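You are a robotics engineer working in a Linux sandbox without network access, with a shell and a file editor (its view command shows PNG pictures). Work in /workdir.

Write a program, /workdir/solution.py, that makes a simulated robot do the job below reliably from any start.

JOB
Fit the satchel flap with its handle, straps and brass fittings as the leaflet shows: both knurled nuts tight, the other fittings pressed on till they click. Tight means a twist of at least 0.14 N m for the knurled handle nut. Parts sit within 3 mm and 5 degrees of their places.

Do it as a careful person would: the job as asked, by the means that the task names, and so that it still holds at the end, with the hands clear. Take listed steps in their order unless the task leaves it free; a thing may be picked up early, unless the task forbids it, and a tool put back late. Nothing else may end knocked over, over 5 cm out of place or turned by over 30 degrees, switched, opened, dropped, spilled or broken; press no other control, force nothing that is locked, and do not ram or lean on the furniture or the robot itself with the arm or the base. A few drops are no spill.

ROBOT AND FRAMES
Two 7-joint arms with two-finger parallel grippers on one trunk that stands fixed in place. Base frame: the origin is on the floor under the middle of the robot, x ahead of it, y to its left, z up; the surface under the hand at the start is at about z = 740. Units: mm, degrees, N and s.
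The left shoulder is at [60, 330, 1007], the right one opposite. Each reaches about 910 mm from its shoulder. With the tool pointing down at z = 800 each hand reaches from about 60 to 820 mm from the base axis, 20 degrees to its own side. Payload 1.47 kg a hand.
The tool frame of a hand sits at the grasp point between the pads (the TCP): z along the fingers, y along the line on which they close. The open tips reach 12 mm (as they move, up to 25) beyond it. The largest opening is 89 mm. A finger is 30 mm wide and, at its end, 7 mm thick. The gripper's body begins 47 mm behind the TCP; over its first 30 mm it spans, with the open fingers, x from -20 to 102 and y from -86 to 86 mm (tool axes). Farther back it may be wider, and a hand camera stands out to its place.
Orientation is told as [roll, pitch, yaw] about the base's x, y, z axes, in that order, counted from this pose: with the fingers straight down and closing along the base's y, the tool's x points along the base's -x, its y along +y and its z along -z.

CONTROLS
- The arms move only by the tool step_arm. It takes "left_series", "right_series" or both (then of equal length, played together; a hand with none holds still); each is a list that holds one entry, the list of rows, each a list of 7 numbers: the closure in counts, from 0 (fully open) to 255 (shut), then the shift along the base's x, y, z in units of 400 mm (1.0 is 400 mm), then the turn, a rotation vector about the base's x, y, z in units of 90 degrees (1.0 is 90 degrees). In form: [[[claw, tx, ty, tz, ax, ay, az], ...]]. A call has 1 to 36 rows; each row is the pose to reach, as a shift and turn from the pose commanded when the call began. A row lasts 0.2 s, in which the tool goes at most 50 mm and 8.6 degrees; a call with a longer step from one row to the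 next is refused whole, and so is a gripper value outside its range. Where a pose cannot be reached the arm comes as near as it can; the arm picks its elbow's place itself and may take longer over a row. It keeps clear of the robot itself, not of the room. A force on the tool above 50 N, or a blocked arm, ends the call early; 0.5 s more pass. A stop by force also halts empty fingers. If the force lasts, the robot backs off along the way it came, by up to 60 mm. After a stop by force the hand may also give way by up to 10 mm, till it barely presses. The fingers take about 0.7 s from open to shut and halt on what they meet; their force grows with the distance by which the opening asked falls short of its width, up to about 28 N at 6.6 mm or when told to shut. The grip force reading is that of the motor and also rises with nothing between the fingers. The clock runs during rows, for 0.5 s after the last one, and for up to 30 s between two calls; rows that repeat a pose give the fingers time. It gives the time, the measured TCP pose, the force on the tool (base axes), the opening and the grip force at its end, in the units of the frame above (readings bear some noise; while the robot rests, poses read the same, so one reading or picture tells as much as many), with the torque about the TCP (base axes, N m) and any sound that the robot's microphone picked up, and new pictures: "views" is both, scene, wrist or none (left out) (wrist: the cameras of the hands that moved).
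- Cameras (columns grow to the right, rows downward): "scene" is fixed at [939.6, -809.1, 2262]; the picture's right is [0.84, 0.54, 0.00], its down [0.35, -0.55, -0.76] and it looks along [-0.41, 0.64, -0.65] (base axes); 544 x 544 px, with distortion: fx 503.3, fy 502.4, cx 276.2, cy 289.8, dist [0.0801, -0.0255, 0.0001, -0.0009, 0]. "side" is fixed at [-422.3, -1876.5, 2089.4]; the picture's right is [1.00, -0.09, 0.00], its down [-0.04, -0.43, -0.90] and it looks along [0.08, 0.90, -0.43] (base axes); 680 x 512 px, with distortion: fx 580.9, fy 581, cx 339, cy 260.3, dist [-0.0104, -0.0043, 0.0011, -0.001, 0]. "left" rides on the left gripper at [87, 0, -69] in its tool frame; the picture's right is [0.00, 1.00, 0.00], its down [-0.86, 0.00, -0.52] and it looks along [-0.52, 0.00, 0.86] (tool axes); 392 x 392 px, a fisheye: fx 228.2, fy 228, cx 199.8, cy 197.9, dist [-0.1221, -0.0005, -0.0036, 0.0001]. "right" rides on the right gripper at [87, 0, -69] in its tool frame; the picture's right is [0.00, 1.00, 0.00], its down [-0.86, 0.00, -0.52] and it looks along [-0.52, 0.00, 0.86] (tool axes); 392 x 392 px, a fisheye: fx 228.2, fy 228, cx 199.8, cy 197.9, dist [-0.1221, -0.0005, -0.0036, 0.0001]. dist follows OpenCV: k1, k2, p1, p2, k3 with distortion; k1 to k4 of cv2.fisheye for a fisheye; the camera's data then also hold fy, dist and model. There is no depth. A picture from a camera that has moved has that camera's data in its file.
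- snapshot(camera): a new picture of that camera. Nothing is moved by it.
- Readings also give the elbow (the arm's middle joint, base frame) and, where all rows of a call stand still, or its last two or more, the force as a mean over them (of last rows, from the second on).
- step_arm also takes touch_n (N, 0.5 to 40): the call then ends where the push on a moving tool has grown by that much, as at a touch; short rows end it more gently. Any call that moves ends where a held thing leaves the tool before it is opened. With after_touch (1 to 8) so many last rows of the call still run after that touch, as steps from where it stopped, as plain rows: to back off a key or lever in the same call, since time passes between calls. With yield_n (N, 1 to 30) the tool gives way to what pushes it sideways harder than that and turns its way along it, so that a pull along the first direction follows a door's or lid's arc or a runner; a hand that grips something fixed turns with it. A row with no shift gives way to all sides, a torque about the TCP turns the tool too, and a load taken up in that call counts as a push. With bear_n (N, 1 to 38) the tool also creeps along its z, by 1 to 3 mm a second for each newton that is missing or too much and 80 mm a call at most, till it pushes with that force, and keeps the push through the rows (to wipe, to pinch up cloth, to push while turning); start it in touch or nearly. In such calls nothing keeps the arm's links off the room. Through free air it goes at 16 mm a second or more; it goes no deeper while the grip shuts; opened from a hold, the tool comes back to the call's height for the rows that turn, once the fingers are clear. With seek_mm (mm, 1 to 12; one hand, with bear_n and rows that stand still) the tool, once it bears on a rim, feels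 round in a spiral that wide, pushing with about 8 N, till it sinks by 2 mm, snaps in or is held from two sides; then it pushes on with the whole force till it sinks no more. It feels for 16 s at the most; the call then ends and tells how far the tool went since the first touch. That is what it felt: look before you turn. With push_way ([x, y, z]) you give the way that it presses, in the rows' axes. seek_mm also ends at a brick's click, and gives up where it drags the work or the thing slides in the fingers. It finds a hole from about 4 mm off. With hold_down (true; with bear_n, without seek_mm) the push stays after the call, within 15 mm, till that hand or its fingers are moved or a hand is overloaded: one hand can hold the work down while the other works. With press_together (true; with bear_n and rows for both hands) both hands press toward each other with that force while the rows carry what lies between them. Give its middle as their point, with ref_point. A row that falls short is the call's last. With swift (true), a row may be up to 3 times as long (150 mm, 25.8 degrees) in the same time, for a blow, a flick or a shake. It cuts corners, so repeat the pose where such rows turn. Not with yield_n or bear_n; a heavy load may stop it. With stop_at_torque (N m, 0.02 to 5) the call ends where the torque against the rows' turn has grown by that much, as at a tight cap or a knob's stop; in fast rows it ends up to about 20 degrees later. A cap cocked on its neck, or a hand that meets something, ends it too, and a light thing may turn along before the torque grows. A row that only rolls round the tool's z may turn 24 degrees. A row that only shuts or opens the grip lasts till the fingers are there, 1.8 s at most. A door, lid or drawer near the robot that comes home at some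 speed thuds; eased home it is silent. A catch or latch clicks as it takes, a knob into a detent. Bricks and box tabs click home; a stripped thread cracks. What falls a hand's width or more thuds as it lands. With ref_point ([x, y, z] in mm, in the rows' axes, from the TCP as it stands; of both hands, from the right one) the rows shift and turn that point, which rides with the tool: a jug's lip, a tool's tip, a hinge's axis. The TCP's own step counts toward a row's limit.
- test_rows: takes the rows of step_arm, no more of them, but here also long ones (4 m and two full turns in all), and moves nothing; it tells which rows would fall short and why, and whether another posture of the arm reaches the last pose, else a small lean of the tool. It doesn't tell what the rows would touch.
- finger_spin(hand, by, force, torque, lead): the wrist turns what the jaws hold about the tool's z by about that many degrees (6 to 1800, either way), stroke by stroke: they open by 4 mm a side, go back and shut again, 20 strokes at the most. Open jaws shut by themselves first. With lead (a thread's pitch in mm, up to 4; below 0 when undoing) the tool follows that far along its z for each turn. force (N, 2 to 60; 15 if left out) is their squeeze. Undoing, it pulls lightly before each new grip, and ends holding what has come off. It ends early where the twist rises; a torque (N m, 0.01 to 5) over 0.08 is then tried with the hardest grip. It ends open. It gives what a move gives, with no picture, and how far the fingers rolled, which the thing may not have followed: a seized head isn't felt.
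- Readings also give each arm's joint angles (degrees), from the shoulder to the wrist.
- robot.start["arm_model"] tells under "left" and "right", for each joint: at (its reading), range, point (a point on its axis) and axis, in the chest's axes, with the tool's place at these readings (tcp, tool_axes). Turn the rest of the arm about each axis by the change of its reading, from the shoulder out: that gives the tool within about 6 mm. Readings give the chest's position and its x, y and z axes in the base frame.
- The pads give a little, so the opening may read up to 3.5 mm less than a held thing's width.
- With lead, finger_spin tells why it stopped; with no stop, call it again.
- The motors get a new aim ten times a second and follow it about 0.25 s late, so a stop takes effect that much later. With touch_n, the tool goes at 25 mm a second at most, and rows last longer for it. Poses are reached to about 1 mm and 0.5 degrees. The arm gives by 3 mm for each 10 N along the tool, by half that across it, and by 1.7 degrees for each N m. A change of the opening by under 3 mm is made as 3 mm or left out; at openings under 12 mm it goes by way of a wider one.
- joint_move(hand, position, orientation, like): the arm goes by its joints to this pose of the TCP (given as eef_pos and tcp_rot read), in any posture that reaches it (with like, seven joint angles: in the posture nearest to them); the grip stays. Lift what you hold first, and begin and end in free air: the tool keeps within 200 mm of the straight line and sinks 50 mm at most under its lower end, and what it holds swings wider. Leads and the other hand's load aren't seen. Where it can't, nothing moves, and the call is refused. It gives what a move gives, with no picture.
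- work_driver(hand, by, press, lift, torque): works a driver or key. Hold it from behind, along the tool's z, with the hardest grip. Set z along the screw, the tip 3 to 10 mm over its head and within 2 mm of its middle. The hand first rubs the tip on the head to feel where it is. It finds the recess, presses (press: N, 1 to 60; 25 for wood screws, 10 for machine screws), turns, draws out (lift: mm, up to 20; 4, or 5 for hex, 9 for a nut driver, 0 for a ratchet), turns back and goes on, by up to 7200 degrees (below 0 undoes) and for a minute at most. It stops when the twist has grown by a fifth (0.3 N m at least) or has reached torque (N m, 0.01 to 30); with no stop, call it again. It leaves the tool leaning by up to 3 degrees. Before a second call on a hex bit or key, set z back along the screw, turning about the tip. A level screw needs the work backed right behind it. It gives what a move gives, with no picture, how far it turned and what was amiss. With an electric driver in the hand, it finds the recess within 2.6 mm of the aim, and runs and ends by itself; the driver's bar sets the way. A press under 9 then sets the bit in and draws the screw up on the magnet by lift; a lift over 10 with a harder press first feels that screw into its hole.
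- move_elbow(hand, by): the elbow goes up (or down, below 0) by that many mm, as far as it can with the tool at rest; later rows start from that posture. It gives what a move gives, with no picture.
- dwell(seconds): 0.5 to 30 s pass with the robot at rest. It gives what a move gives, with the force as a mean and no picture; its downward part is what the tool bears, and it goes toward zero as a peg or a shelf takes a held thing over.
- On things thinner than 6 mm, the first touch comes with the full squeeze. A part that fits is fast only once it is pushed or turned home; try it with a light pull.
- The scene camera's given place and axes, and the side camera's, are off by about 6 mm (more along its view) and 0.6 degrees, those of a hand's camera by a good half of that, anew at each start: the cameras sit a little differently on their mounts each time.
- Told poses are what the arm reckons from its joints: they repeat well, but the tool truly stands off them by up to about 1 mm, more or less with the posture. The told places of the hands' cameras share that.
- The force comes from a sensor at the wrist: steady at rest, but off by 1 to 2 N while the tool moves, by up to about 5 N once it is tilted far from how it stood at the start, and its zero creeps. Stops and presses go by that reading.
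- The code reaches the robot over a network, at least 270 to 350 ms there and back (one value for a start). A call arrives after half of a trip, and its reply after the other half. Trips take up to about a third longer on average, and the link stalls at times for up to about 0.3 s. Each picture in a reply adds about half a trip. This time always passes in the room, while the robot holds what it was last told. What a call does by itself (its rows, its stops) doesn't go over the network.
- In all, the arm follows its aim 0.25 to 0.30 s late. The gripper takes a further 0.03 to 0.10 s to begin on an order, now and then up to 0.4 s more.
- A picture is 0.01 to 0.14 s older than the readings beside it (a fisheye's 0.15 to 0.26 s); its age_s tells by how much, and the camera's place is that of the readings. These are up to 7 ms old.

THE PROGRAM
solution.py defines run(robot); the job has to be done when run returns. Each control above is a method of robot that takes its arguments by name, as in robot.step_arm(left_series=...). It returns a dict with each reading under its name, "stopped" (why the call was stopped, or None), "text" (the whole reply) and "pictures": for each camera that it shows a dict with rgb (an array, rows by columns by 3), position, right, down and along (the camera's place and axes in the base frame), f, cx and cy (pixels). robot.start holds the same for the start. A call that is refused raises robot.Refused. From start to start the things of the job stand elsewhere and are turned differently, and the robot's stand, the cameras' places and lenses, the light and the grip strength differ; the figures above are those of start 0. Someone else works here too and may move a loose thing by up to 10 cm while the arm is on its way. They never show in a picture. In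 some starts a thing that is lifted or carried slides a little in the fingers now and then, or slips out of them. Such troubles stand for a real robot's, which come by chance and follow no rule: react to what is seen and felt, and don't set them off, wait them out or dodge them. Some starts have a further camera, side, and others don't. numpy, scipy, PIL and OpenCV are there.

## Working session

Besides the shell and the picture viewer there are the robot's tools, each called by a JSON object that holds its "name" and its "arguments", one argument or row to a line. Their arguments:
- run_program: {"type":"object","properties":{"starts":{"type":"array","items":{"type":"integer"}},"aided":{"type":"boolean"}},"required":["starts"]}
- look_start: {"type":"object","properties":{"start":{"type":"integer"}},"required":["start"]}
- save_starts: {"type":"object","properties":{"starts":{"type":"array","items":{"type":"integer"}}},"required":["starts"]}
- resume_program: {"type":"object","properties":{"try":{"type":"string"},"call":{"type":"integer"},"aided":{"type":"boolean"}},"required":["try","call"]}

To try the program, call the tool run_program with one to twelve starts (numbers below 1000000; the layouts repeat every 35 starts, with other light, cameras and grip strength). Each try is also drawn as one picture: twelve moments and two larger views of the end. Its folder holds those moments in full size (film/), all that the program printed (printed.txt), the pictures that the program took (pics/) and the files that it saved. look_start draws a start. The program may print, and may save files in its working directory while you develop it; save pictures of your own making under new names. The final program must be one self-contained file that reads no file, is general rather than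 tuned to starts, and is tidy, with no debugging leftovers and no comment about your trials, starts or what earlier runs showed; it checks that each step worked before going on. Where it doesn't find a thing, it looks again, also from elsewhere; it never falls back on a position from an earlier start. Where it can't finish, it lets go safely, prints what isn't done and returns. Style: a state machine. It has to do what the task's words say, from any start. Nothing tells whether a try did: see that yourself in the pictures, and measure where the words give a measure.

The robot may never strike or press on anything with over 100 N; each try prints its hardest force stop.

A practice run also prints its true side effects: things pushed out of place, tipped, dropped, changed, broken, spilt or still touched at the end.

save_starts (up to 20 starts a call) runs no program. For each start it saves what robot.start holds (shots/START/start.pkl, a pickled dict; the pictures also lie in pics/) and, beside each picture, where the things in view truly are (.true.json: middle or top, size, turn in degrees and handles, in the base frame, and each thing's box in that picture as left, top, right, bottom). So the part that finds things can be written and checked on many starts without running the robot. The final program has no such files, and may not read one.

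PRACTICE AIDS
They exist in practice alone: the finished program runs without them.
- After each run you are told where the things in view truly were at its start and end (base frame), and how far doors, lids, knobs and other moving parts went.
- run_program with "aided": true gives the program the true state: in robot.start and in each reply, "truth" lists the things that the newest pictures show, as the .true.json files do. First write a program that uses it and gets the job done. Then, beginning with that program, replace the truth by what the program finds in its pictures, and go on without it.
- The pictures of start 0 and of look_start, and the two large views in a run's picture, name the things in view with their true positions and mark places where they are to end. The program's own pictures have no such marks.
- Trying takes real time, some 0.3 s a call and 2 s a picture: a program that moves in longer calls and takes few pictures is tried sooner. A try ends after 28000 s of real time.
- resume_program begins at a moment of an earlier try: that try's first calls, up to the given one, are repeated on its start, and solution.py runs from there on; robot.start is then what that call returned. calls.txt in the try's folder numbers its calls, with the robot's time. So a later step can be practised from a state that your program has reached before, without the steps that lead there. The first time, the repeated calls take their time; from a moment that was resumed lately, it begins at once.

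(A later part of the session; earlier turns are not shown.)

{"name": "run_program", "arguments": {
  "starts": [4025,4026,4027,4029,4031,4033,4034,4035]
}}

```text
start 4025: the program ran to its end; ended at 1220 s after 527 calls; force stops 0; side effects: none; picture: runs/068_start4025/film.png
truly, at the start (base frame, mm): satchel flap middle [705.0, 327.0, 753.0], turned -92.0 degrees; handle bar middle [668.0, 582.0, 756.0], turned -27.0 degrees; pointed strap middle [696.0, 635.0, 756.0], turned -117.0 degrees; pointed strap middle [724.0, 688.0, 756.0], turned -117.0 degrees; ring tab middle [772.0, 74.0, 758.0], turned 15.0 degrees; ring tab middle [787.0, 16.0, 758.0], turned 15.0 degrees; rolled handle middle [469.0, 365.0, 765.0], turned 77.0 degrees; knurled handle nut middle [681.0, 18.0, 748.0], turned -6.0 degrees; strap keeper middle [522.0, 156.0, 744.0], turned -16.0 degrees; knurled handle nut middle [576.0, 113.0, 748.0], turned -29.0 degrees; strap keeper middle [552.0, -18.0, 744.0], turned 101.0 degrees; rivet cap middle [592.0, -144.0, 745.0], turned -18.0 degrees; rivet cap middle [514.0, 235.0, 745.0], turned -162.0 degrees; rivet cap middle [558.0, -171.0, 745.0], turned 103.0 degrees; rivet cap middle [720.0, -36.0, 745.0], turned 104.0 degrees; rivet cap middle [500.0, 90.0, 745.0], turned 18.0 degrees
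truly, at the end (base frame, mm): satchel flap middle [670.0, 337.0, 753.0], turned -100.0 degrees; handle bar middle [739.0, 325.0, 747.0], turned 80.0 degrees; pointed strap middle [598.0, 264.0, 747.0], turned 80.0 degrees; pointed strap middle [627.0, 430.0, 747.0], turned -99.0 degrees; ring tab middle [719.0, 213.0, 753.0], turned -100.0 degrees; ring tab middle [759.0, 438.0, 753.0], turned 80.0 degrees; rolled handle middle [739.0, 326.0, 778.0], turned 80.0 degrees; knurled handle nut middle [754.0, 410.0, 765.0], turned 100.0 degrees; strap keeper middle [585.0, 266.0, 750.0], turned 80.0 degrees; knurled handle nut middle [725.0, 241.0, 765.0], turned 53.0 degrees; strap keeper middle [614.0, 433.0, 750.0], turned -99.0 degrees; rivet cap middle [690.0, 420.0, 754.0], turned 28.0 degrees; rivet cap middle [719.0, 209.0, 758.0], turned 174.0 degrees; rivet cap middle [624.0, 259.0, 754.0], turned 141.0 degrees; rivet cap middle [653.0, 427.0, 754.0], turned 139.0 degrees; rivet cap middle [759.0, 442.0, 758.0], turned 66.0 degrees
align: the part slipped out of the fingers
align: the part slipped out of the fingers

start 4026: the program ran to its end; ended at 1656 s after 731 calls; force stops 0; side effects: none; picture: runs/068_start4026/film.png
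truly, at the start (base frame, mm): satchel flap middle [648.0, 294.0, 753.0], turned -91.0 degrees; handle bar middle [636.0, 522.0, 756.0], turned -10.0 degrees; pointed strap middle [647.0, 581.0, 756.0], turned -100.0 degrees; pointed strap middle [657.0, 640.0, 756.0], turned -100.0 degrees; ring tab middle [716.0, 63.0, 758.0], turned 8.0 degrees; ring tab middle [724.0, 3.0, 758.0], turned 8.0 degrees; rolled handle middle [462.0, 321.0, 765.0], turned 86.0 degrees; knurled handle nut middle [627.0, -186.0, 748.0], turned -162.0 degrees; strap keeper middle [501.0, 127.0, 744.0], turned -177.0 degrees; knurled handle nut middle [877.0, -52.0, 748.0], turned -97.0 degrees; strap keeper middle [676.0, -114.0, 744.0], turned 32.0 degrees; rivet cap middle [756.0, -52.0, 745.0], turned 96.0 degrees; rivet cap middle [422.0, 129.0, 745.0], turned 38.0 degrees; rivet cap middle [547.0, -212.0, 745.0], turned 119.0 degrees; rivet cap middle [626.0, 114.0, 745.0], turned -136.0 degrees; rivet cap middle [629.0, 45.0, 745.0], turned -137.0 degrees
truly, at the end (base frame, mm): satchel flap middle [645.0, 294.0, 753.0], turned -91.0 degrees; handle bar middle [715.0, 294.0, 747.0], turned -90.0 degrees; pointed strap middle [585.0, 210.0, 747.0], turned -91.0 degrees; pointed strap middle [586.0, 380.0, 747.0], turned -90.0 degrees; ring tab middle [714.0, 180.0, 753.0], turned -90.0 degrees; ring tab middle [716.0, 408.0, 753.0], turned 89.0 degrees; rolled handle middle [715.0, 294.0, 778.0], turned -91.0 degrees; knurled handle nut middle [714.0, 208.0, 765.0], turned -37.0 degrees; strap keeper middle [572.0, 210.0, 750.0], turned 89.0 degrees; knurled handle nut middle [716.0, 380.0, 765.0], turned -38.0 degrees; strap keeper middle [574.0, 380.0, 750.0], turned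 89.0 degrees; rivet cap middle [614.0, 380.0, 754.0], turned 141.0 degrees; rivet cap middle [714.0, 176.0, 758.0], turned -100.0 degrees; rivet cap middle [651.0, 379.0, 754.0], turned 159.0 degrees; rivet cap middle [716.0, 412.0, 758.0], turned 146.0 degrees; rivet cap middle [649.0, 209.0, 754.0], turned -134.0 degrees
pick: the fingers did not close on the rivet cap
seat: the strap keeper does not go on its posts
set_down: the strap keeper does not come to lie well
set_down: the strap keeper does not come to lie well

start 4027: the program ran to its end; ended at 1127 s after 491 calls; force stops 0; side effects: none; picture: runs/068_start4027/film.png
truly, at the start (base frame, mm): satchel flap middle [572.0, 201.0, 753.0], turned -82.0 degrees; handle bar middle [553.0, 439.0, 756.0], turned 1.0 degrees; pointed strap middle [552.0, 499.0, 756.0], turned -89.0 degrees; pointed strap middle [551.0, 559.0, 756.0], turned -89.0 degrees; ring tab middle [570.0, -25.0, 758.0], turned -29.0 degrees; ring tab middle [540.0, -77.0, 758.0], turned -29.0 degrees; rolled handle middle [407.0, 181.0, 765.0], turned -83.0 degrees; knurled handle nut middle [621.0, -207.0, 748.0], turned 165.0 degrees; strap keeper middle [693.0, -40.0, 744.0], turned 132.0 degrees; knurled handle nut middle [659.0, -148.0, 748.0], turned 69.0 degrees; strap keeper middle [581.0, -155.0, 744.0], turned -93.0 degrees; rivet cap middle [343.0, 112.0, 745.0], turned 119.0 degrees; rivet cap middle [493.0, -214.0, 745.0], turned 56.0 degrees; rivet cap middle [344.0, -109.0, 745.0], turned 89.0 degrees; rivet cap middle [422.0, 369.0, 745.0], turned -83.0 degrees; oval turn lock middle [457.0, -129.0, 749.0], turned 174.0 degrees
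truly, at the end (base frame, mm): satchel flap middle [575.0, 202.0, 753.0], turned -86.0 degrees; handle bar middle [645.0, 207.0, 747.0], turned -86.0 degrees; pointed strap middle [523.0, 114.0, 747.0], turned -86.0 degrees; pointed strap middle [511.0, 283.0, 747.0], turned -86.0 degrees; ring tab middle [653.0, 93.0, 753.0], turned -86.0 degrees; ring tab middle [638.0, 321.0, 753.0], turned 94.0 degrees; rolled handle middle [645.0, 208.0, 778.0], turned -86.0 degrees; knurled handle nut middle [639.0, 293.0, 765.0], turned -80.0 degrees; strap keeper middle [497.0, 282.0, 750.0], turned 94.0 degrees; knurled handle nut middle [651.0, 121.0, 765.0], turned 151.0 degrees; strap keeper middle [509.0, 113.0, 750.0], turned -86.0 degrees; rivet cap middle [653.0, 90.0, 758.0], turned -16.0 degrees; rivet cap middle [537.0, 285.0, 754.0], turned -32.0 degrees; rivet cap middle [549.0, 115.0, 754.0], turned 76.0 degrees; rivet cap middle [586.0, 118.0, 754.0], turned 125.0 degrees; rivet cap middle [637.0, 325.0, 758.0], turned -79.0 degrees

start 4029: the program ran to its end; ended at 1074 s after 474 calls; force stops 0; side effects: none; picture: runs/068_start4029/film.png
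truly, at the start (base frame, mm): satchel flap middle [620.0, 268.0, 753.0], turned -91.0 degrees; handle bar middle [622.0, 531.0, 756.0], turned -6.0 degrees; pointed strap middle [629.0, 591.0, 756.0], turned -96.0 degrees; pointed strap middle [636.0, 650.0, 756.0], turned -96.0 degrees; ring tab middle [639.0, 43.0, 758.0], turned 11.0 degrees; ring tab middle [650.0, -16.0, 758.0], turned 11.0 degrees; rolled handle middle [439.0, 311.0, 765.0], turned 94.0 degrees; knurled handle nut middle [488.0, -199.0, 748.0], turned 150.0 degrees; strap keeper middle [540.0, -1.0, 744.0], turned 89.0 degrees; knurled handle nut middle [414.0, -73.0, 748.0], turned -35.0 degrees; strap keeper middle [663.0, -144.0, 744.0], turned 165.0 degrees; rivet cap middle [430.0, 63.0, 745.0], turned 84.0 degrees; rivet cap middle [480.0, -39.0, 745.0], turned 94.0 degrees; rivet cap middle [522.0, 54.0, 745.0], turned 21.0 degrees; rivet cap middle [374.0, 380.0, 745.0], turned 98.0 degrees; rivet cap middle [381.0, 160.0, 745.0], turned 177.0 degrees
truly, at the end (base frame, mm): satchel flap middle [621.0, 268.0, 753.0], turned -92.0 degrees; handle bar middle [691.0, 266.0, 747.0], turned -92.0 degrees; pointed strap middle [560.0, 185.0, 747.0], turned -92.0 degrees; pointed strap middle [566.0, 354.0, 747.0], turned -91.0 degrees; ring tab middle [687.0, 152.0, 753.0], turned -92.0 degrees; ring tab middle [695.0, 380.0, 753.0], turned 88.0 degrees; rolled handle middle [691.0, 266.0, 778.0], turned 88.0 degrees; knurled handle nut middle [694.0, 352.0, 765.0], turned -95.0 degrees; strap keeper middle [546.0, 185.0, 750.0], turned 88.0 degrees; knurled handle nut middle [688.0, 180.0, 765.0], turned 65.0 degrees; strap keeper middle [552.0, 355.0, 750.0], turned -92.0 degrees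; rivet cap middle [623.0, 183.0, 754.0], turned -172.0 degrees; rivet cap middle [629.0, 353.0, 754.0], turned 137.0 degrees; rivet cap middle [586.0, 184.0, 754.0], turned 35.0 degrees; rivet cap middle [687.0, 148.0, 758.0], turned -101.0 degrees; rivet cap middle [695.0, 384.0, 758.0], turned -155.0 degrees

start 4031: the program ran to its end; ended at 1140 s after 491 calls; force stops 0; side effects: none; picture: runs/068_start4031/film.png
truly, at the start (base frame, mm): satchel flap middle [589.0, 268.0, 753.0], turned -90.0 degrees; handle bar middle [512.0, 532.0, 756.0], turned -9.0 degrees; pointed strap middle [522.0, 591.0, 756.0], turned -99.0 degrees; pointed strap middle [532.0, 650.0, 756.0], turned -99.0 degrees; ring tab middle [656.0, 23.0, 758.0], turned -9.0 degrees; ring tab middle [647.0, -36.0, 758.0], turned -9.0 degrees; rolled handle middle [408.0, 354.0, 765.0], turned 85.0 degrees; knurled handle nut middle [591.0, -101.0, 748.0], turned 11.0 degrees; strap keeper middle [778.0, -21.0, 744.0], turned 155.0 degrees; knurled handle nut middle [782.0, -179.0, 748.0], turned 36.0 degrees; strap keeper middle [725.0, 38.0, 744.0], turned -71.0 degrees; rivet cap middle [485.0, 98.0, 745.0], turned -64.0 degrees; rivet cap middle [612.0, -192.0, 745.0], turned -31.0 degrees; rivet cap middle [363.0, 106.0, 745.0], turned 41.0 degrees; rivet cap middle [436.0, 179.0, 745.0], turned 145.0 degrees; rivet cap middle [530.0, -15.0, 745.0], turned 164.0 degrees
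truly, at the end (base frame, mm): satchel flap middle [591.0, 268.0, 753.0], turned -93.0 degrees; handle bar middle [661.0, 263.0, 747.0], turned -93.0 degrees; pointed strap middle [527.0, 186.0, 747.0], turned -93.0 degrees; pointed strap middle [536.0, 355.0, 747.0], turned -92.0 degrees; ring tab middle [655.0, 150.0, 753.0], turned -93.0 degrees; ring tab middle [668.0, 378.0, 753.0], turned 87.0 degrees; rolled handle middle [660.0, 265.0, 778.0], turned -93.0 degrees; knurled handle nut middle [656.0, 178.0, 765.0], turned 113.0 degrees; strap keeper middle [524.0, 357.0, 750.0], turned -93.0 degrees; knurled handle nut middle [665.0, 350.0, 765.0], turned -69.0 degrees; strap keeper middle [515.0, 187.0, 750.0], turned -93.0 degrees; rivet cap middle [591.0, 183.0, 754.0], turned -48.0 degrees; rivet cap middle [564.0, 354.0, 754.0], turned 122.0 degrees; rivet cap middle [655.0, 146.0, 758.0], turned -98.0 degrees; rivet cap middle [667.0, 382.0, 758.0], turned 9.0 degrees; rivet cap middle [601.0, 352.0, 754.0], turned 116.0 degrees

start 4033: the program ran to its end; ended at 1174 s after 533 calls; force stops 0; side effects: none; picture: runs/068_start4033/film.png
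truly, at the start (base frame, mm): satchel flap middle [653.0, 233.0, 753.0], turned -94.0 degrees; handle bar middle [624.0, 477.0, 756.0], turned 22.0 degrees; pointed strap middle [602.0, 533.0, 756.0], turned -68.0 degrees; pointed strap middle [580.0, 588.0, 756.0], turned -68.0 degrees; ring tab middle [712.0, 28.0, 758.0], turned -21.0 degrees; ring tab middle [691.0, -29.0, 758.0], turned -21.0 degrees; rolled handle middle [460.0, 260.0, 765.0], turned -80.0 degrees; knurled handle nut middle [457.0, -191.0, 748.0], turned -136.0 degrees; strap keeper middle [689.0, -143.0, 744.0], turned -37.0 degrees; knurled handle nut middle [635.0, -143.0, 748.0], turned -5.0 degrees; strap keeper middle [767.0, -144.0, 744.0], turned -168.0 degrees; rivet cap middle [505.0, 62.0, 745.0], turned -130.0 degrees; rivet cap middle [511.0, -104.0, 745.0], turned -79.0 degrees; oval turn lock middle [435.0, 0.0, 749.0], turned 114.0 degrees; name card frame middle [531.0, -156.0, 744.0], turned 164.0 degrees; paint roller middle [560.0, -320.0, 764.0], turned -90.0 degrees
truly, at the end (base frame, mm): satchel flap middle [652.0, 234.0, 753.0], turned -94.0 degrees; handle bar middle [722.0, 228.0, 747.0], turned -95.0 degrees; pointed strap middle [587.0, 154.0, 747.0], turned -95.0 degrees; pointed strap middle [600.0, 322.0, 747.0], turned -94.0 degrees; ring tab middle [713.0, 114.0, 753.0], turned -95.0 degrees; ring tab middle [732.0, 342.0, 753.0], turned 85.0 degrees; rolled handle middle [722.0, 228.0, 778.0], turned -95.0 degrees; knurled handle nut middle [715.0, 143.0, 765.0], turned -19.0 degrees; strap keeper middle [574.0, 155.0, 750.0], turned -94.0 degrees; knurled handle nut middle [729.0, 314.0, 765.0], turned -36.0 degrees; strap keeper middle [587.0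, 324.0, 750.0], turned -94.0 degrees; rivet cap middle [731.0, 346.0, 758.0], turned 9.0 degrees; rivet cap middle [651.0, 149.0, 754.0], turned 135.0 degrees; rivet cap middle [664.0, 318.0, 754.0], turned -49.0 degrees; rivet cap middle [713.0, 111.0, 758.0], turned 120.0 degrees; rivet cap middle [614.0, 152.0, 754.0], turned -24.0 degrees
pick: the fingers did not close on the knurled handle nut

start 4034: the program ran to its end; ended at 1156 s after 490 calls; force stops 0; side effects: none; picture: runs/068_start4034/film.png
truly, at the start (base frame, mm): satchel flap middle [414.0, 229.0, 753.0], turned -84.0 degrees; handle bar middle [480.0, 449.0, 756.0], turned 0.0 degrees; pointed strap middle [481.0, 509.0, 756.0], turned -90.0 degrees; pointed strap middle [481.0, 569.0, 756.0], turned -90.0 degrees; ring tab middle [399.0, -28.0, 758.0], turned 21.0 degrees; ring tab middle [421.0, -84.0, 758.0], turned 21.0 degrees; rolled handle middle [228.0, 272.0, 765.0], turned 74.0 degrees; knurled handle nut middle [263.0, 49.0, 748.0], turned 23.0 degrees; strap keeper middle [299.0, -109.0, 744.0], turned 169.0 degrees; knurled handle nut middle [436.0, 39.0, 748.0], turned 5.0 degrees; strap keeper middle [267.0, 101.0, 744.0], turned -90.0 degrees; rivet cap middle [481.0, -242.0, 745.0], turned -29.0 degrees; rivet cap middle [357.0, -142.0, 745.0], turned 56.0 degrees; rivet cap middle [230.0, -133.0, 745.0], turned -147.0 degrees; rivet cap middle [215.0, 42.0, 745.0], turned -91.0 degrees; rivet cap middle [400.0, -232.0, 745.0], turned 137.0 degrees
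truly, at the end (base frame, mm): satchel flap middle [411.0, 230.0, 753.0], turned -84.0 degrees; handle bar middle [481.0, 237.0, 747.0], turned -84.0 degrees; pointed strap middle [360.0, 139.0, 747.0], turned -84.0 degrees; pointed strap middle [345.0, 308.0, 747.0], turned -84.0 degrees; ring tab middle [492.0, 123.0, 753.0], turned -84.0 degrees; ring tab middle [470.0, 350.0, 753.0], turned 96.0 degrees; rolled handle middle [481.0, 237.0, 778.0], turned -84.0 degrees; knurled handle nut middle [489.0, 151.0, 765.0], turned 151.0 degrees; strap keeper middle [331.0, 308.0, 750.0], turned 96.0 degrees; knurled handle nut middle [473.0, 322.0, 765.0], turned -39.0 degrees; strap keeper middle [348.0, 138.0, 750.0], turned -84.0 degrees; rivet cap middle [371.0, 311.0, 754.0], turned 22.0 degrees; rivet cap middle [424.0, 146.0, 754.0], turned 90.0 degrees; rivet cap middle [470.0, 354.0, 758.0], turned -37.0 degrees; rivet cap middle [492.0, 119.0, 758.0], turned -143.0 degrees; rivet cap middle [408.0, 315.0, 754.0], turned -168.0 degrees
pick: the fingers did not close on the rivet cap

start 4035: the program ran to its end; ended at 1027 s after 473 calls; force stops 0; side effects: none; picture: runs/068_start4035/film.png
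truly, at the start (base frame, mm): satchel flap middle [579.0, 222.0, 753.0], turned -90.0 degrees; handle bar middle [560.0, 489.0, 756.0], turned -29.0 degrees; pointed strap middle [590.0, 541.0, 756.0], turned -119.0 degrees; pointed strap middle [619.0, 593.0, 756.0], turned -119.0 degrees; ring tab middle [651.0, -47.0, 758.0], turned 15.0 degrees; ring tab middle [666.0, -105.0, 758.0], turned 15.0 degrees; rolled handle middle [441.0, 277.0, 765.0], turned -93.0 degrees; knurled handle nut middle [529.0, -45.0, 748.0], turned 159.0 degrees; strap keeper middle [718.0, 107.0, 744.0], turned 76.0 degrees; knurled handle nut middle [548.0, -130.0, 748.0], turned 8.0 degrees; strap keeper middle [446.0, 7.0, 744.0], turned -21.0 degrees; rivet cap middle [466.0, -38.0, 745.0], turned 173.0 degrees; rivet cap middle [372.0, 180.0, 745.0], turned 70.0 degrees; rivet cap middle [670.0, 26.0, 745.0], turned -170.0 degrees; rivet cap middle [603.0, 37.0, 745.0], turned 158.0 degrees; rivet cap middle [459.0, -174.0, 745.0], turned 88.0 degrees
truly, at the end (base frame, mm): satchel flap middle [581.0, 222.0, 753.0], turned -93.0 degrees; handle bar middle [651.0, 218.0, 747.0], turned -93.0 degrees; pointed strap middle [518.0, 139.0, 747.0], turned -93.0 degrees; pointed strap middle [527.0, 309.0, 747.0], turned -93.0 degrees; ring tab middle [644.0, 104.0, 753.0], turned -93.0 degrees; ring tab middle [658.0, 331.0, 753.0], turned 87.0 degrees; rolled handle middle [650.0, 218.0, 778.0], turned -93.0 degrees; knurled handle nut middle [646.0, 132.0, 765.0], turned -105.0 degrees; strap keeper middle [513.0, 310.0, 750.0], turned -93.0 degrees; knurled handle nut middle [655.0, 304.0, 765.0], turned 121.0 degrees; strap keeper middle [504.0, 141.0, 750.0], turned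 -93.0 degrees; rivet cap middle [581.0, 136.0, 754.0], turned -161.0 degrees; rivet cap middle [644.0, 100.0, 758.0], turned -82.0 degrees; rivet cap middle [553.0, 308.0, 754.0], turned -143.0 degrees; rivet cap middle [544.0, 138.0, 754.0], turned 127.0 degrees; rivet cap middle [590.0, 306.0, 754.0], turned 130.0 degrees
```

```bash
cd /workdir; python3 dev/ends.py 068; cat runs/068_start4026/printed.txt; ls runs/068_start4026 runs/068_start4026/pics | head -30; cat dev/ends.py
```

```text
/workdir/runs/068_start4025 581_left.png 0
/workdir/runs/068_start4026 790_left.png 0
/workdir/runs/068_start4027 542_left.png 0
/workdir/runs/068_start4029 524_left.png 0
/workdir/runs/068_start4031 543_left.png 0
/workdir/runs/068_start4033 585_left.png 0
/workdir/runs/068_start4034 542_left.png 0
/workdir/runs/068_start4035 523_left.png 0
pick: the fingers did not close on the rivet cap
seat: the strap keeper does not go on its posts
set_down: the strap keeper does not come to lie well
set_down: the strap keeper does not come to lie well
runs/068_start4026:
calls.txt
film
film.png
pics
printed.txt
solution.py

runs/068_start4026/pics:
000_left.json
000_left.png
000_right.json
000_right.png
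000_scene.json
000_scene.png
000_side.json
000_side.png
004_left.json
004_left.png
005_left.json
005_left.png
007_left.json
007_left.png
008_left.json
008_left.png
009_left.json
009_left.png
011_left.json
011_left.png
012_left.json
import sys,glob,re,numpy as np
from PIL import Image
ims=[]
for d in sorted(sum((glob.glob(f'/workdir/runs/{a}_*') for a in sys.argv[1:]),[])):
    f=max(glob.glob(d+'/pics/*_left.png'),key=lambda f:int(f.split('/')[-1].split('_')[0]))
    ims.append(np.array(Image.open(f).convert('RGB').crop((40,40,352,330)).resize((468,435),Image.LANCZOS)))
    print(d,f.split('/')[-1],open(d+'/printed.txt').read().count('not done'))
while len(ims)%4: ims.append(0*ims[0])
Image.fromarray(np.vstack([np.hstack(ims[i:i+4]) for i in range(0,len(ims),4)])).save('/tmp/a.png')
```

View /tmp/a.png

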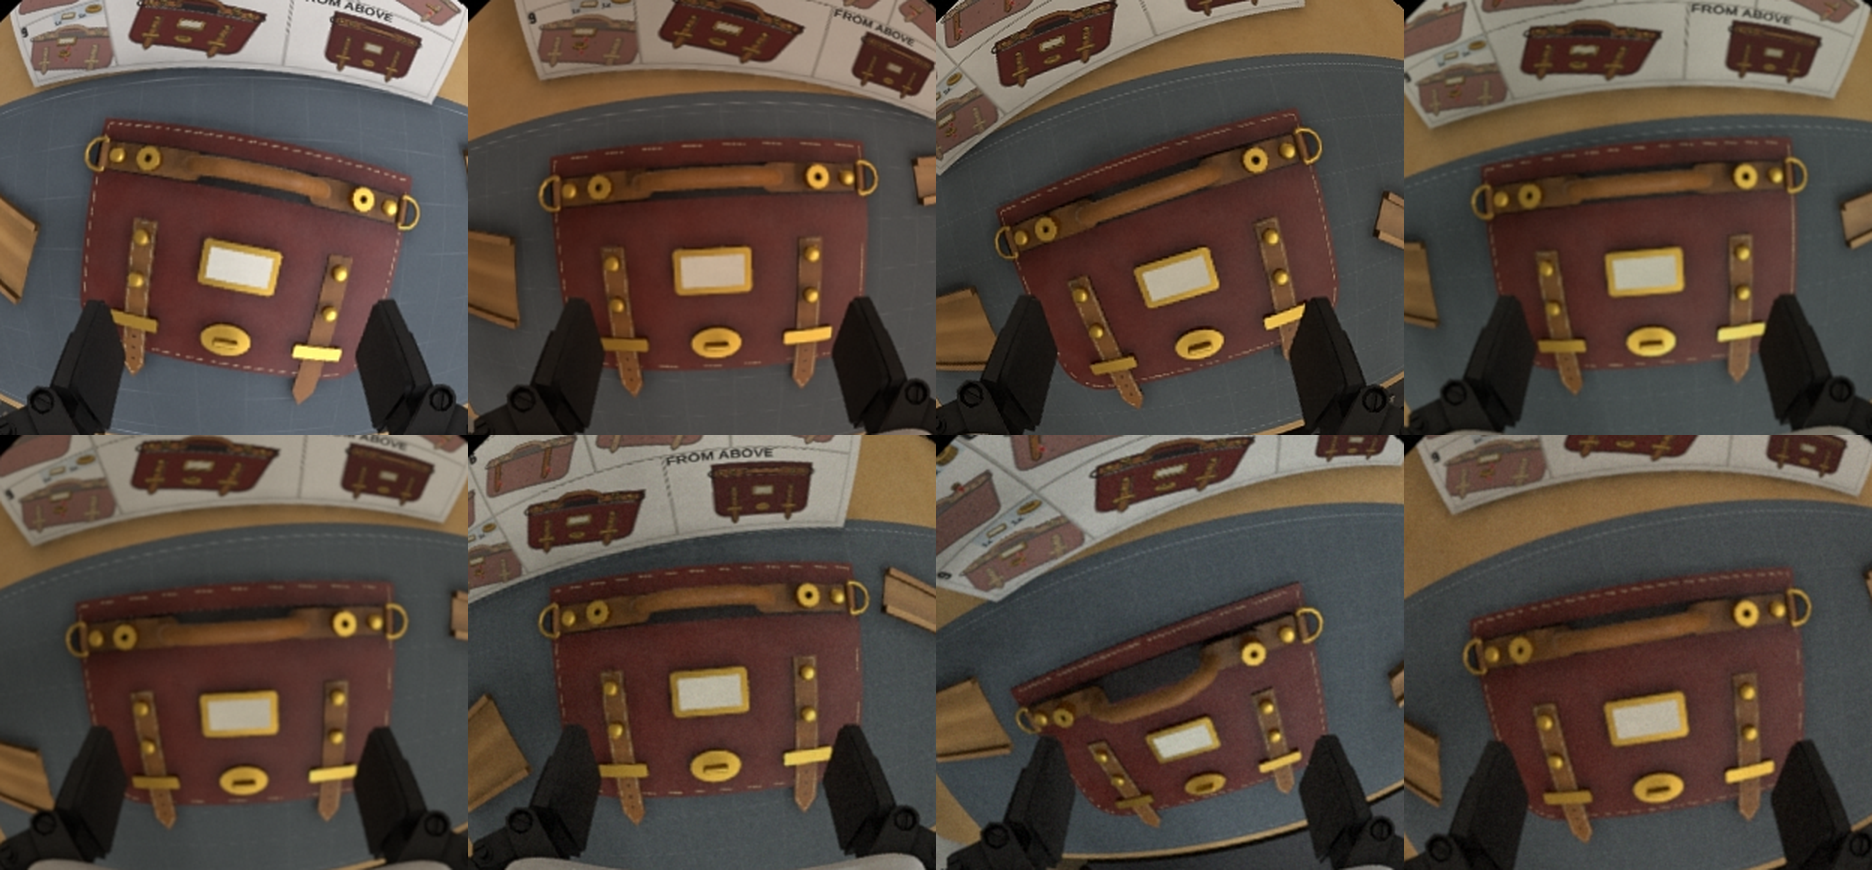

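```bash
cd /workdir; cat dev/sheet.py; sed -n 1,3p runs/068_start4026/calls.txt | cut -c1-300; grep -n 'seek' runs/068_start4026/calls.txt | cut -c1-200; ls runs/068_start4026/pics | grep png | tail -100 | tr '\n' ' '
```

```text
import sys,glob,numpy as np
from PIL import Image,ImageDraw
run,lo,hi=sys.argv[1],int(sys.argv[2]),int(sys.argv[3]); S=int(sys.argv[4]) if len(sys.argv)>4 else 300
num=lambda f:int(f.split('/')[-1].split('_')[0])
F=[f for f in sorted(glob.glob(f'/workdir/runs/{run}/pics/*t.png'),key=num) if lo<=num(f)<=hi]
n=1900//S; F=F[:n*(1500//S)]
ims=[]
for f in F:
    im=Image.open(f).convert('RGB').resize((S,S),Image.LANCZOS); ImageDraw.Draw(im).text((4,4),f.split('/')[-1],fill=(255,255,0)); ims.append(np.array(im))
while len(ims)%n: ims.append(0*ims[0])
Image.fromarray(np.vstack([np.hstack(ims[i:i+n]) for i in range(0,len(ims),n)])).save('/tmp/a.png')
1 3.7 s joint_move
2 7.9 s joint_move
3 9.7 s step_arm
051_left.png 058_left.png 065_left.png 068_left.png 074_left.png 081_left.png 084_left.png 091_left.png 098_left.png 105_right.png 110_right.png 124_left.png 130_left.png 210_left.png 216_right.png 229_left.png 235_left.png 312_left.png 314_left.png 320_left.png 326_left.png 328_left.png 333_left.png 339_left.png 341_left.png 346_left.png 356_left.png 360_left.png 366_left.png 369_left.png 371_left.png 373_left.png 376_left.png 383_left.png 392_left.png 396_left.png 400_left.png 410_left.png 412_left.png 416_left.png 425_left.png 428_left.png 433_left.png 442_left.png 448_right.png 460_left.png 465_left.png 475_left.png 477_left.png 482_left.png 492_left.png 498_right.png 510_left.png 515_left.png 542_left.png 543_left.png 554_left.png 556_left.png 565_left.png 567_left.png 576_left.png 579_left.png 588_left.png 590_left.png 599_left.png 601_left.png 611_left.png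 613_left.png 622_left.png 624_left.png 633_left.png 635_left.png 645_left.png 647_left.png 656_left.png 658_left.png 667_left.png 669_left.png 679_left.png 681_left.png 690_left.png 692_left.png 701_left.png 703_left.png 715_left.png 717_left.png 728_left.png 730_left.png 732_left.png 734_left.png 736_left.png 742_left.png 753_left.png 756_left.png 761_left.png 770_left.png 772_left.png 777_left.png 788_left.png 790_left.png 
```

```bash
cd /workdir; cat dev/p7_plan.py
```

```text
# ---------------------------------------------------------------- planning

# How the fingers take a part: side is the tool's facing less the part's yaw, shift how far off its grip,
# wider by how much it is wider between them than at its grip, and snug by how much less they open than usual.
Grasp = namedtuple('Grasp', 'side pitch shift roll wider snug', defaults=(0.0,) * 6)
# What an arm does with a part: it brings it to the pose goal. That is its place, or else a spot on a bare mat,
# and then ferry is the grasp in which the part is left there.
Move = namedtuple('Move', 'cost arm grasp goal ferry')
TIPS_APART = 6      # the opening at which both fingertips rest on a strip


def holding(shape, poses, grasp):
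    """The stances in which the fingers hold a part; pitched fingers hold it near their lower corner."""
    poses = np.asarray(poses, float)
    facing, way = poses[..., 3] + shape.grip[3] + grasp.side, 1 if grasp.pitch >= 0 else -1
    behind = way * np.interp(abs(grasp.pitch), (0, 10, 20, 45, 55), (15, 7, 3.5, 0, -1)) - grasp.shift
    pivot = 7.0 if grasp.roll else 0.0
    corner = carry(poses, shape.grip[:3] + pivot * UP) - behind * heading(facing)
    in_tool = (-15 * way, 0, tip_reach(shape.width + grasp.wider) - pivot)
    return stance_for(corner, in_tool, facing, grasp.pitch, grasp.roll)


def tumbles(shape):
    """Pairs of grasps, for taking a tipped part and for leaving it, that turn it by a quarter toward upright."""
    if shape.upright is HANDLE:
        return [(Grasp(side, roll=-12 * way), Grasp(side, roll=70 * way)) for side, way in ((0, 1), (180, -1))]
    if shape.tip == 180:
        return [(Grasp(side, 58), Grasp(side, -32)) for side in shape.sides]
    return [(Grasp(0, 0, 8), Grasp(0, 60))]


def open_for(shape, grasp=Grasp()):
    return round(shape.width + grasp.wider - grasp.snug + (24 if shape.upright is HANDLE else 12))


def on_table(pose):
    return np.r_[pose[:2], TABLE, pose[3]]


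def turned(pose, angles):
    return pose + np.outer(angles, (0, 0, 0, 1))


class Planner:
    """Finds grasps and ways for one part, among the things now on the bench. After setbacks it varies its choice."""
    EASY = 30.0     # cost of a stance that is still comfortable
    DETOURS = [np.zeros(6)] + [np.r_[length * heading(way), 0, 0, 0]
                               for length in (45, 100, 170, 250) for way in range(0, 360, 45)]

    def __init__(self, bench, thing=None, setbacks=0):
        self.bench, self.thing, self.setbacks = bench, thing, setbacks
        self.bare, self.tight, self.close, self.wide = (bench.heights(margin, thing) for margin in (0, 2, 6, 8))
        self.taken = cv2.dilate(np.uint8(~bench.mat | (self.wide > 0)), disc(2))

    @property
    def perched(self):
        """Whether the part has strayed onto something or against it, and so may lie aslant."""
        thing = self.thing
        return thing.stray and self.bench.at(self.taken, carry(thing.pose, underside(thing.shape, 4))).any()

    def portraits(self, arm):
        """Stances for looking closely at a stray brass part from three sides; None if that is not to be done."""
        thing, swings = self.thing, np.array([-110, 0, 110])
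        stances = stance_for(np.r_[thing.pose[:2], TABLE + 46], (0, 0, 0), arm.outward(thing.pose) + swings, 0, 0)
        fit = thing.stray and thing.shape.lumps and not self.perched and arm.strain(stances).max() < NEVER
        return stances if fit else None

    def propped_side(self, stance):
        """On which side of the fingers the highest thing by a stray strip stands: 1 for right, -1 for left."""
        points = carry(self.thing.pose, underside(self.thing.shape, 8))
        weights = self.bench.at(self.bare, points) ** 4
        return -1 if weights @ local(stance[:4], points)[:, 1] > 0 else 1

    def cost(self, arm, stances, opening):
        """How awkward the stances are; NEVER for those that the arm cannot take.
        One that comes within a leaflet's margin is a last resort."""
        costs = arm.strain(stances)
        able = costs < NEVER
        tight, wide, leaflets = (self.bench.headroom(chart, stances[able], tool_points(opening))
                                 for chart in (self.tight, self.wide, self.bench.slopes))
        costs[able] += 15 * np.clip(-tight, 0, 20) + np.clip(-wide, 0, 15) + np.clip(25 - leaflets, 0, 25)
        near = np.flatnonzero(able)[leaflets < 0]
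        if len(near):
            gap = self.bench.leaflet_gap(stances[near], tool_points(opening))
            costs[near] += np.where(gap < 0, NEVER, 100 + 20 * np.clip(12 - gap, 0, None))
        return costs

    def taking(self, grasp):
        """The stances for taking the part where it lies. Around a stray one the fingers go as deep as they can."""
        shape, pose = self.thing.shape, self.thing.pose
        if not self.thing.stray:
            return holding(shape, pose, grasp)
        stances = np.atleast_2d(holding(shape, on_table(pose), grasp))
        room = np.min([self.bench.headroom(self.bare, stances, tool_points(opening))
                       for opening in (round(shape.width + grasp.wider) + 3, open_for(shape, grasp))], 0)
        return raised(stances, np.clip(0.5 - room, 0, None)).reshape(np.shape(grasp.side) + (6,))

    def room_between(self, stances, width):
        """How far the space between the fingertips stays above other things."""
        gap = box_points(((-15, 15), (-width / 2, width / 2), (tip_reach(width),) * 2), 2)
        return self.bench.headroom(self.tight, stances, gap)

    def shortfall(self, grasp, stances):
        """By how much other things keep the fingertips above a stray part's underside."""
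        shape, pose = self.thing.shape, self.thing.pose
        under = carry(pose, shape.grip[:3]) + grasp.shift * (shape in LEATHER) * heading(stances[..., 3])
        lowest = holding(shape, on_table(pose), grasp)[..., 2] + self.bench.at(self.bare, under)
        return np.clip(stances[..., 2] - lowest, 0, None)

    def takings(self, arm, grasp):
        """The grasp from each of its sides, with its cost. A stray part is best taken where nothing else
        stands high under the fingers or between them."""
        shape, grasp = self.thing.shape, grasp._replace(side=np.atleast_1d(grasp.side))
        stances = self.taking(grasp)
        costs = self.cost(arm, stances, open_for(shape, grasp)) + 5 * abs(grasp.shift) / shape.span
        costs += np.clip(-self.bench.headroom(self.close, stances, tool_points(open_for(shape, grasp))), 0, 10)
        costs += 8 * self.setbacks * np.random.default_rng(self.setbacks + round(abs(grasp.shift))).random(len(costs))
        if self.thing.stray:
            costs += 3 * np.clip(-self.room_between(stances, shape.width + grasp.wider), 0, None)
            costs += 10 * self.shortfall(grasp, stances)
        return [(cost, grasp._replace(side=side)) for cost, side in zip(costs, grasp.side)]

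    def supposing(self, pose, stray):
        """A planner for the part as it would be at another pose."""
        later = copy.copy(self)
        later.thing = Thing(self.thing.shape, pose)
        later.thing.stray = stray
        return later

    def way_out(self, arm, grasp):
        """For a strip that lies too close to something for a finger to get beside it: the stances through which
        fingertips on its middle drag it clear, or at least clearer. Otherwise None."""
        bench, shape, pose = self.bench, self.thing.shape, self.thing.pose
        if shape not in RACKED or not self.thing.stray or self.shortfall(grasp, self.taking(grasp)) < 3:
            return None
        floor, clearer = bench.at(self.bare, carry(pose, underside(shape))).min(), None
        start = raised(holding(shape, on_table(pose), grasp._replace(shift=0)), floor + 3.5)
        for length, way in itertools.product((18, 30, 50, 75), range(0, 360, 15)):
            shifts = np.outer(np.linspace(0, length, 7), np.r_[heading(pose[3] + way), 0, 0, 0])
            beneath = bench.at(self.tight, carry(pose + shifts[:, :4], underside(shape)))
            overlaps = np.clip(beneath - floor, 0, None).sum(1)
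            if overlaps.max() <= 1.2 * overlaps[0] and self.cost(arm, start + shifts, TIPS_APART).max() < 2 * self.EASY:
                later = self.supposing(pose + (1 - 5 / length) * shifts[-1, :4], True)
                if later.shortfall(grasp, later.taking(grasp)) < 1:
                    return start + shifts
                if clearer is None and overlaps[-1] < 0.65 * overlaps[0]:
                    clearer = start + shifts
        return clearer

    def move(self, arms, target):
        """What is best done next with the part, or None."""
        if self.thing.shape.tip:
            return self.tumble(arms, target) or self.ferry(arms, target)
        direct, doubtful = self.direct(arms[0], target), self.perched or self.thing.stray and self.thing.shape.lumps
        return direct if direct and not (doubtful or self.grazes(direct.grasp)) else self.ferry(arms, target) or direct

    def grazes(self, grasp):
        """Whether a finger would come down on something that stands close beside the part."""
        chart, points = np.maximum(self.tight, self.bench.slopes), tool_points(open_for(self.thing.shape, grasp))
        return self.bench.headroom(chart, self.taking(grasp)[None], points)[0] < -5

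    def direct(self, arm, target):
        """The best way to take the part straight to its place, or None."""
        shape, moves = self.thing.shape, []
        goals = turned(target, np.arange(0, 360, shape.period or 15))
        for pitch in (0, 5, 10) if shape in LEATHER else (0, 15, 20) if shape is CAP else (0,):
            for taking, grasp in sorted(self.takings(arm, Grasp(shape.sides, pitch)))[:2]:
                costs = self.cost(arm, holding(shape, goals, grasp), open_for(shape) - 4)
                moves.append(Move(taking + costs.min() + pitch, arm, grasp, goals[costs.argmin()], None))
        best = min(moves, key=lambda move: move.cost)
        return best if best.cost < NEVER else None

    def ferry(self, arms, target):
        """The best way to bring the part to a bare spot within the first arm's reach, or None."""
        shape = self.thing.shape
        grasps = [Grasp(shape.sides, pitch, snug=snug) for pitch in (0, 10, 20, 28, 35, 42, 49, 55) for snug in (0, 5)]
        if shape in (KEEPER, FRAME, LOCK):
            wider = np.ptp(shape.corners[:, 0]) - shape.width
            grasps += [grasp._replace(side=shape.sides + 90, wider=wider)
                       for grasp in grasps + [Grasp(shift=-8), Grasp(shift=8)]]
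            grasps += [grasp._replace(side=grasp.side + skew)
                       for grasp in grasps if grasp.pitch > 25 and not grasp.snug for skew in (-12, 12)]
        if shape is HANDLE:
            grasps += [Grasp(shape.sides, roll=roll) for roll in (-28, -18, 18, 28)]
        if self.thing.stray:
            grasps += [Grasp(shape.sides, 0, share * shape.span, snug=snug)
                       for share in np.linspace(-1, 1, 9) for snug in (0, 7)]
        return self.first_possible(arms, target, NEVER, [
            (cost + 1.5 * (grasp.pitch + grasp.snug) + 0.5 * abs(grasp.roll) + 12 * rank
             + 25 * bool(grasp.wider) / (1 + self.setbacks) + 3 * abs(wrap(grasp.side, 90)) * bool(shape.period),
             rank, grasp, grasp)
            for rank, arm in enumerate(arms) for sides in grasps for cost, grasp in self.takings(arm, sides)])

    def tumble(self, arms, target):
        """The best way to turn a tipped part toward upright and leave it on a bare spot, or None."""
        return self.first_possible(arms, target, 2 * self.EASY + 8 * self.setbacks, [
            (self.takings(arms[0], grasp)[0][0], 0, grasp, leaving) for grasp, leaving in tumbles(self.thing.shape)])

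    def first_possible(self, arms, target, limit, options):
        for cost, rank, grasp, leaving in sorted(options)[:8]:
            goal = self.free_spot(arms[rank], grasp, leaving, arms[0], target) if cost < limit else None
            if goal is not None:
                return Move(cost, arms[rank], grasp, goal, leaving)
        return None

    def free_spot(self, arm, grasp, leaving, fitter, target):
        """A pose in which arm can leave the part, for fitter to go on with it; or None. It is on a bare mat,
        or where such a part lay on its rack, which is the better place for the long bar."""
        bench, shape, options = self.bench, self.thing.shape, []
        stride, swing, length = (7, 20.0, 18) if leaving == grasp else (5, 10.0, 30)
        spots, breadth = bench.points[::stride, ::stride][self.taken[::stride, ::stride] == 0], shape.width / 2 + 16
        fingers = carry(shape.grip, box_points(((-length, length), (-breadth, breadth), (0, 0)), 6))
        stood_up = shape.upright is HANDLE and leaving != grasp
        footprint = carry(shape.grip, underside(HANDLE, 2)) if stood_up else np.vstack([underside(shape), fingers])
        for yaw in np.arange(0, 360, swing):
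            poses = np.column_stack([spots, np.full(len(spots), yaw)])
            stances, next_stances = holding(shape, poses, leaving), holding(shape, poses, Grasp(0))
            costs = (apart(poses, self.thing.pose) + 0.3 * arm.winding(stances) + 10 * arm.strain(stances)
                     + 10 * fitter.cramp(raised(next_stances, 60)) + 30 * arm.sprawl(poses))
            able = (costs < NEVER) & (arm.slack(stances) > 15) & (fitter.slack(next_stances) > 25)
            able[able] = bench.at(self.taken, carry(poses[able], footprint)).max(1) == 0
            options += [(costs[k], poses[k]) for k in np.flatnonzero(able)]
        poses = [pose for _, pose in sorted(options, key=lambda option: option[0])[:1200]]
        poses = list(np.roll(poses, -8 * self.setbacks, 0)[::1 + len(poses) // 400])
        homes = [pose for home in bench.homes if home.shape is shape in RACKED and not bench.clashes(home, self.thing)
                 for pose in sorted(turned(home.pose, (0, 180)), key=lambda at: arm.winding(holding(shape, at, grasp)))]
        opening = open_for(shape, grasp)
        for pose in homes + poses if shape is BAR and self.setbacks < 5 else poses + homes:
            stance = holding(shape, pose, leaving)
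            if leaving != grasp:
                stance[2] = pose[2] + 10 - (tool_points(opening) @ tool_axes(stance)[2]).min()
            if self.cost(arm, stance[None], opening)[0] < self.EASY and (
                    leaving != grasp or self.supposing(pose, bool(shape.tip)).can_go_on(fitter, target)):
                return pose
        return None

    def can_go_on(self, arm, target):
        if self.thing.shape.tip:
            return any(self.cost(arm, self.taking(grasp)[None], open_for(self.thing.shape))[0] < self.EASY
                       for grasp, _ in tumbles(self.thing.shape))
        return self.direct(arm, target) is not None

    def room_under(self, arm, load):
        """How far the hand should sink for its fingers to touch, or a load that lay flat.
        Rolled fingers are left room to open."""
        rolled = abs(arm.stance[5]) > 5
        points = tool_points(open_for(self.thing.shape) if rolled else int(np.ceil(arm.opening)))
        points = points if self.thing.stray else np.vstack([points, load])
        return self.bench.headroom(self.bare, arm.stance[None], points)[0] + (0 if rolled else 4)

    def stroke(self, arm, target):
        """The widest run of facings, from high to low, through which the fingers can turn a nut."""
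        facings = arm.outward(target) + np.arange(150, -151, -5.0)
        stances = holding(NUT, target, Grasp(facings - target[3]))
        free = self.bench.headroom(self.bench.slopes, stances, tool_points(open_for(NUT))) > 4
        runs = np.split(np.arange(len(free)), np.flatnonzero(np.diff(free)) + 1)
        run = max((run for run in runs if free[run[0]]), key=len, default=[0])
        run = run[max(0, len(run) // 2 - 17):][:35]
        return facings[run[0]], facings[run[-1]]

    def route(self, arm, goal, load=None):
        """A way to the goal, or to a stance above it, on which hand and load clear everything. A load, given by
        its points in the tool's axes, goes slowly, low and round things, so that it would not fall far."""
        bench, start, body = self.bench, arm.stance, tool_points(int(np.ceil(arm.opening)))
        if load is None:
            chart, clearance, pace = np.maximum(bench.heights(5), bench.FLOOR), 15, 3
        else:
            chart, shape, body = bench.heights(8, self.thing), self.thing.shape, np.vstack([body, load])
            clearance, pace = max(4 + shape.radius / 50, 0.65 * (shape.height - shape.grip[2])), 2
        chart = np.maximum(chart, bench.slopes)

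        def lifted(way, points):
            return way[:, 2] + np.clip(clearance - bench.headroom(chart, way, points), 0, None)

        def laid_out(detours, points):
            way = np.vstack([start, arm.spread([start, start + detours[0], goal + detours[1], goal], 10, 2.6)])
            way = arm.within_reach(way, **limits)
            for _ in range(2):
                way[:, 2] = maximum_filter1d(lifted(way, points), 7)
                way = arm.within_reach(way, **limits)
            return way

        def effort(detours):
            way = laid_out(detours, body[::5])
            total = len(way) + np.abs(np.diff(np.r_[start[2], way[:, 2], goal[2]])).sum() / 5
            total += (np.clip(arm.sprawl(way) - max(arm.sprawl(start), arm.sprawl(goal)), 0, None) ** 2).sum()
            if load is not None:
                middles = way[:, :3] + tool_axes(way) @ load.mean(0)
                total += (((middles[:, 2] - TABLE - self.thing.shape.height / 2) / 10) ** 2).sum()
                total += np.clip(20 + self.thing.shape.radius / 3 - bench.at(bench.inside, middles), 0, None).sum()
            return total

        end = arm.within_reach(np.r_[goal[:2], lifted(goal[None], body), goal[3:]])
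        limits = {'cramp': max(arm.cramp(start), arm.cramp(end)), 'bend': min(arm.bend(start), arm.bend(end), 25) - 5}
        detours = (self.DETOURS[0],) * 2
        if load is not None or laid_out(detours, body)[:, 2].max() > max(start[2], end[2]) + 40:
            detours = min(zip(self.DETOURS, self.DETOURS), key=effort)
            detours = min(itertools.product(detours[:1], self.DETOURS), key=effort)
            detours = min(itertools.product(self.DETOURS, detours[1:]), key=effort)
        way = laid_out(detours, body)
        return np.vstack([way[:1], way[:1], way[pace::pace], way[-1:], end])
```

```bash
cd /workdir; python3 dev/sheet.py 068_start4026 498 640 310; sed -n 470,560p runs/068_start4026/calls.txt | tr '\n' ';' | cut -c1-2500
```

```text
470 1084.3 s step_arm;471 1085.8 s step_arm;472 1086.9 s step_arm;473 1088.5 s step_arm;474 1089.5 s step_arm;475 1091.1 s step_arm;476 1092.2 s step_arm;477 1093.8 s step_arm;478 1094.8 s step_arm;479 1096.5 s step_arm;480 1097.5 s step_arm;481 1099.0 s step_arm;482 1100.1 s step_arm;483 1101.6 s step_arm;484 1102.7 s step_arm;485 1104.2 s step_arm;486 1121.7 s step_arm;487 1123.6 s step_arm;488 1124.6 s test_rows;489 1127.5 s step_arm;490 1129.2 s step_arm;491 1130.5 s step_arm;492 1132.2 s step_arm;493 1133.7 s test_rows;494 1138.8 s step_arm;495 1143.7 s step_arm;496 1145.6 s step_arm;497 1146.9 s step_arm;498 1148.8 s step_arm;499 1149.1 s test_rows;500 1153.0 s step_arm;501 1154.6 s test_rows;502 1158.5 s step_arm;503 1162.7 s step_arm;504 1164.4 s step_arm;505 1165.4 s test_rows;506 1167.3 s step_arm;507 1169.0 s step_arm;508 1170.3 s step_arm;509 1172.2 s step_arm;510 1172.5 s test_rows;511 1176.4 s step_arm;512 1178.1 s test_rows;513 1181.9 s step_arm;514 1186.2 s step_arm;515 1187.7 s step_arm;516 1188.8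 s test_rows;517 1190.7 s step_arm;518 1192.4 s step_arm;519 1193.7 s step_arm;520 1195.5 s step_arm;521 1195.9 s test_rows;522 1199.8 s step_arm;523 1201.4 s test_rows;524 1205.3 s step_arm;525 1209.6 s step_arm;526 1210.9 s step_arm;527 1212.0 s test_rows;528 1213.8 s step_arm;529 1215.5 s step_arm;530 1217.2 s step_arm;531 1219.1 s step_arm;532 1219.4 s test_rows;533 1223.3 s step_arm;534 1225.0 s test_rows;535 1228.9 s step_arm;536 1233.2 s step_arm;537 1234.5 s step_arm;538 1235.5 s test_rows;539 1237.4 s step_arm;540 1239.1 s step_arm;541 1240.4 s step_arm;542 1242.2 s step_arm;543 1242.6 s test_rows;544 1246.5 s step_arm;545 1248.1 s test_rows;546 1252.0 s step_arm;547 1256.2 s step_arm;548 1257.5 s step_arm;549 1258.6 s test_rows;550 1260.5 s step_arm;551 1262.2 s step_arm;552 1263.5 s step_arm;553 1265.4 s step_arm;554 1265.7 s test_rows;555 1269.6 s step_arm;556 1271.2 s test_rows;557 1275.0 s step_arm;558 1279.2 s step_arm;559 1280.5 s step_arm;560 1281.5 s test_rows;
```

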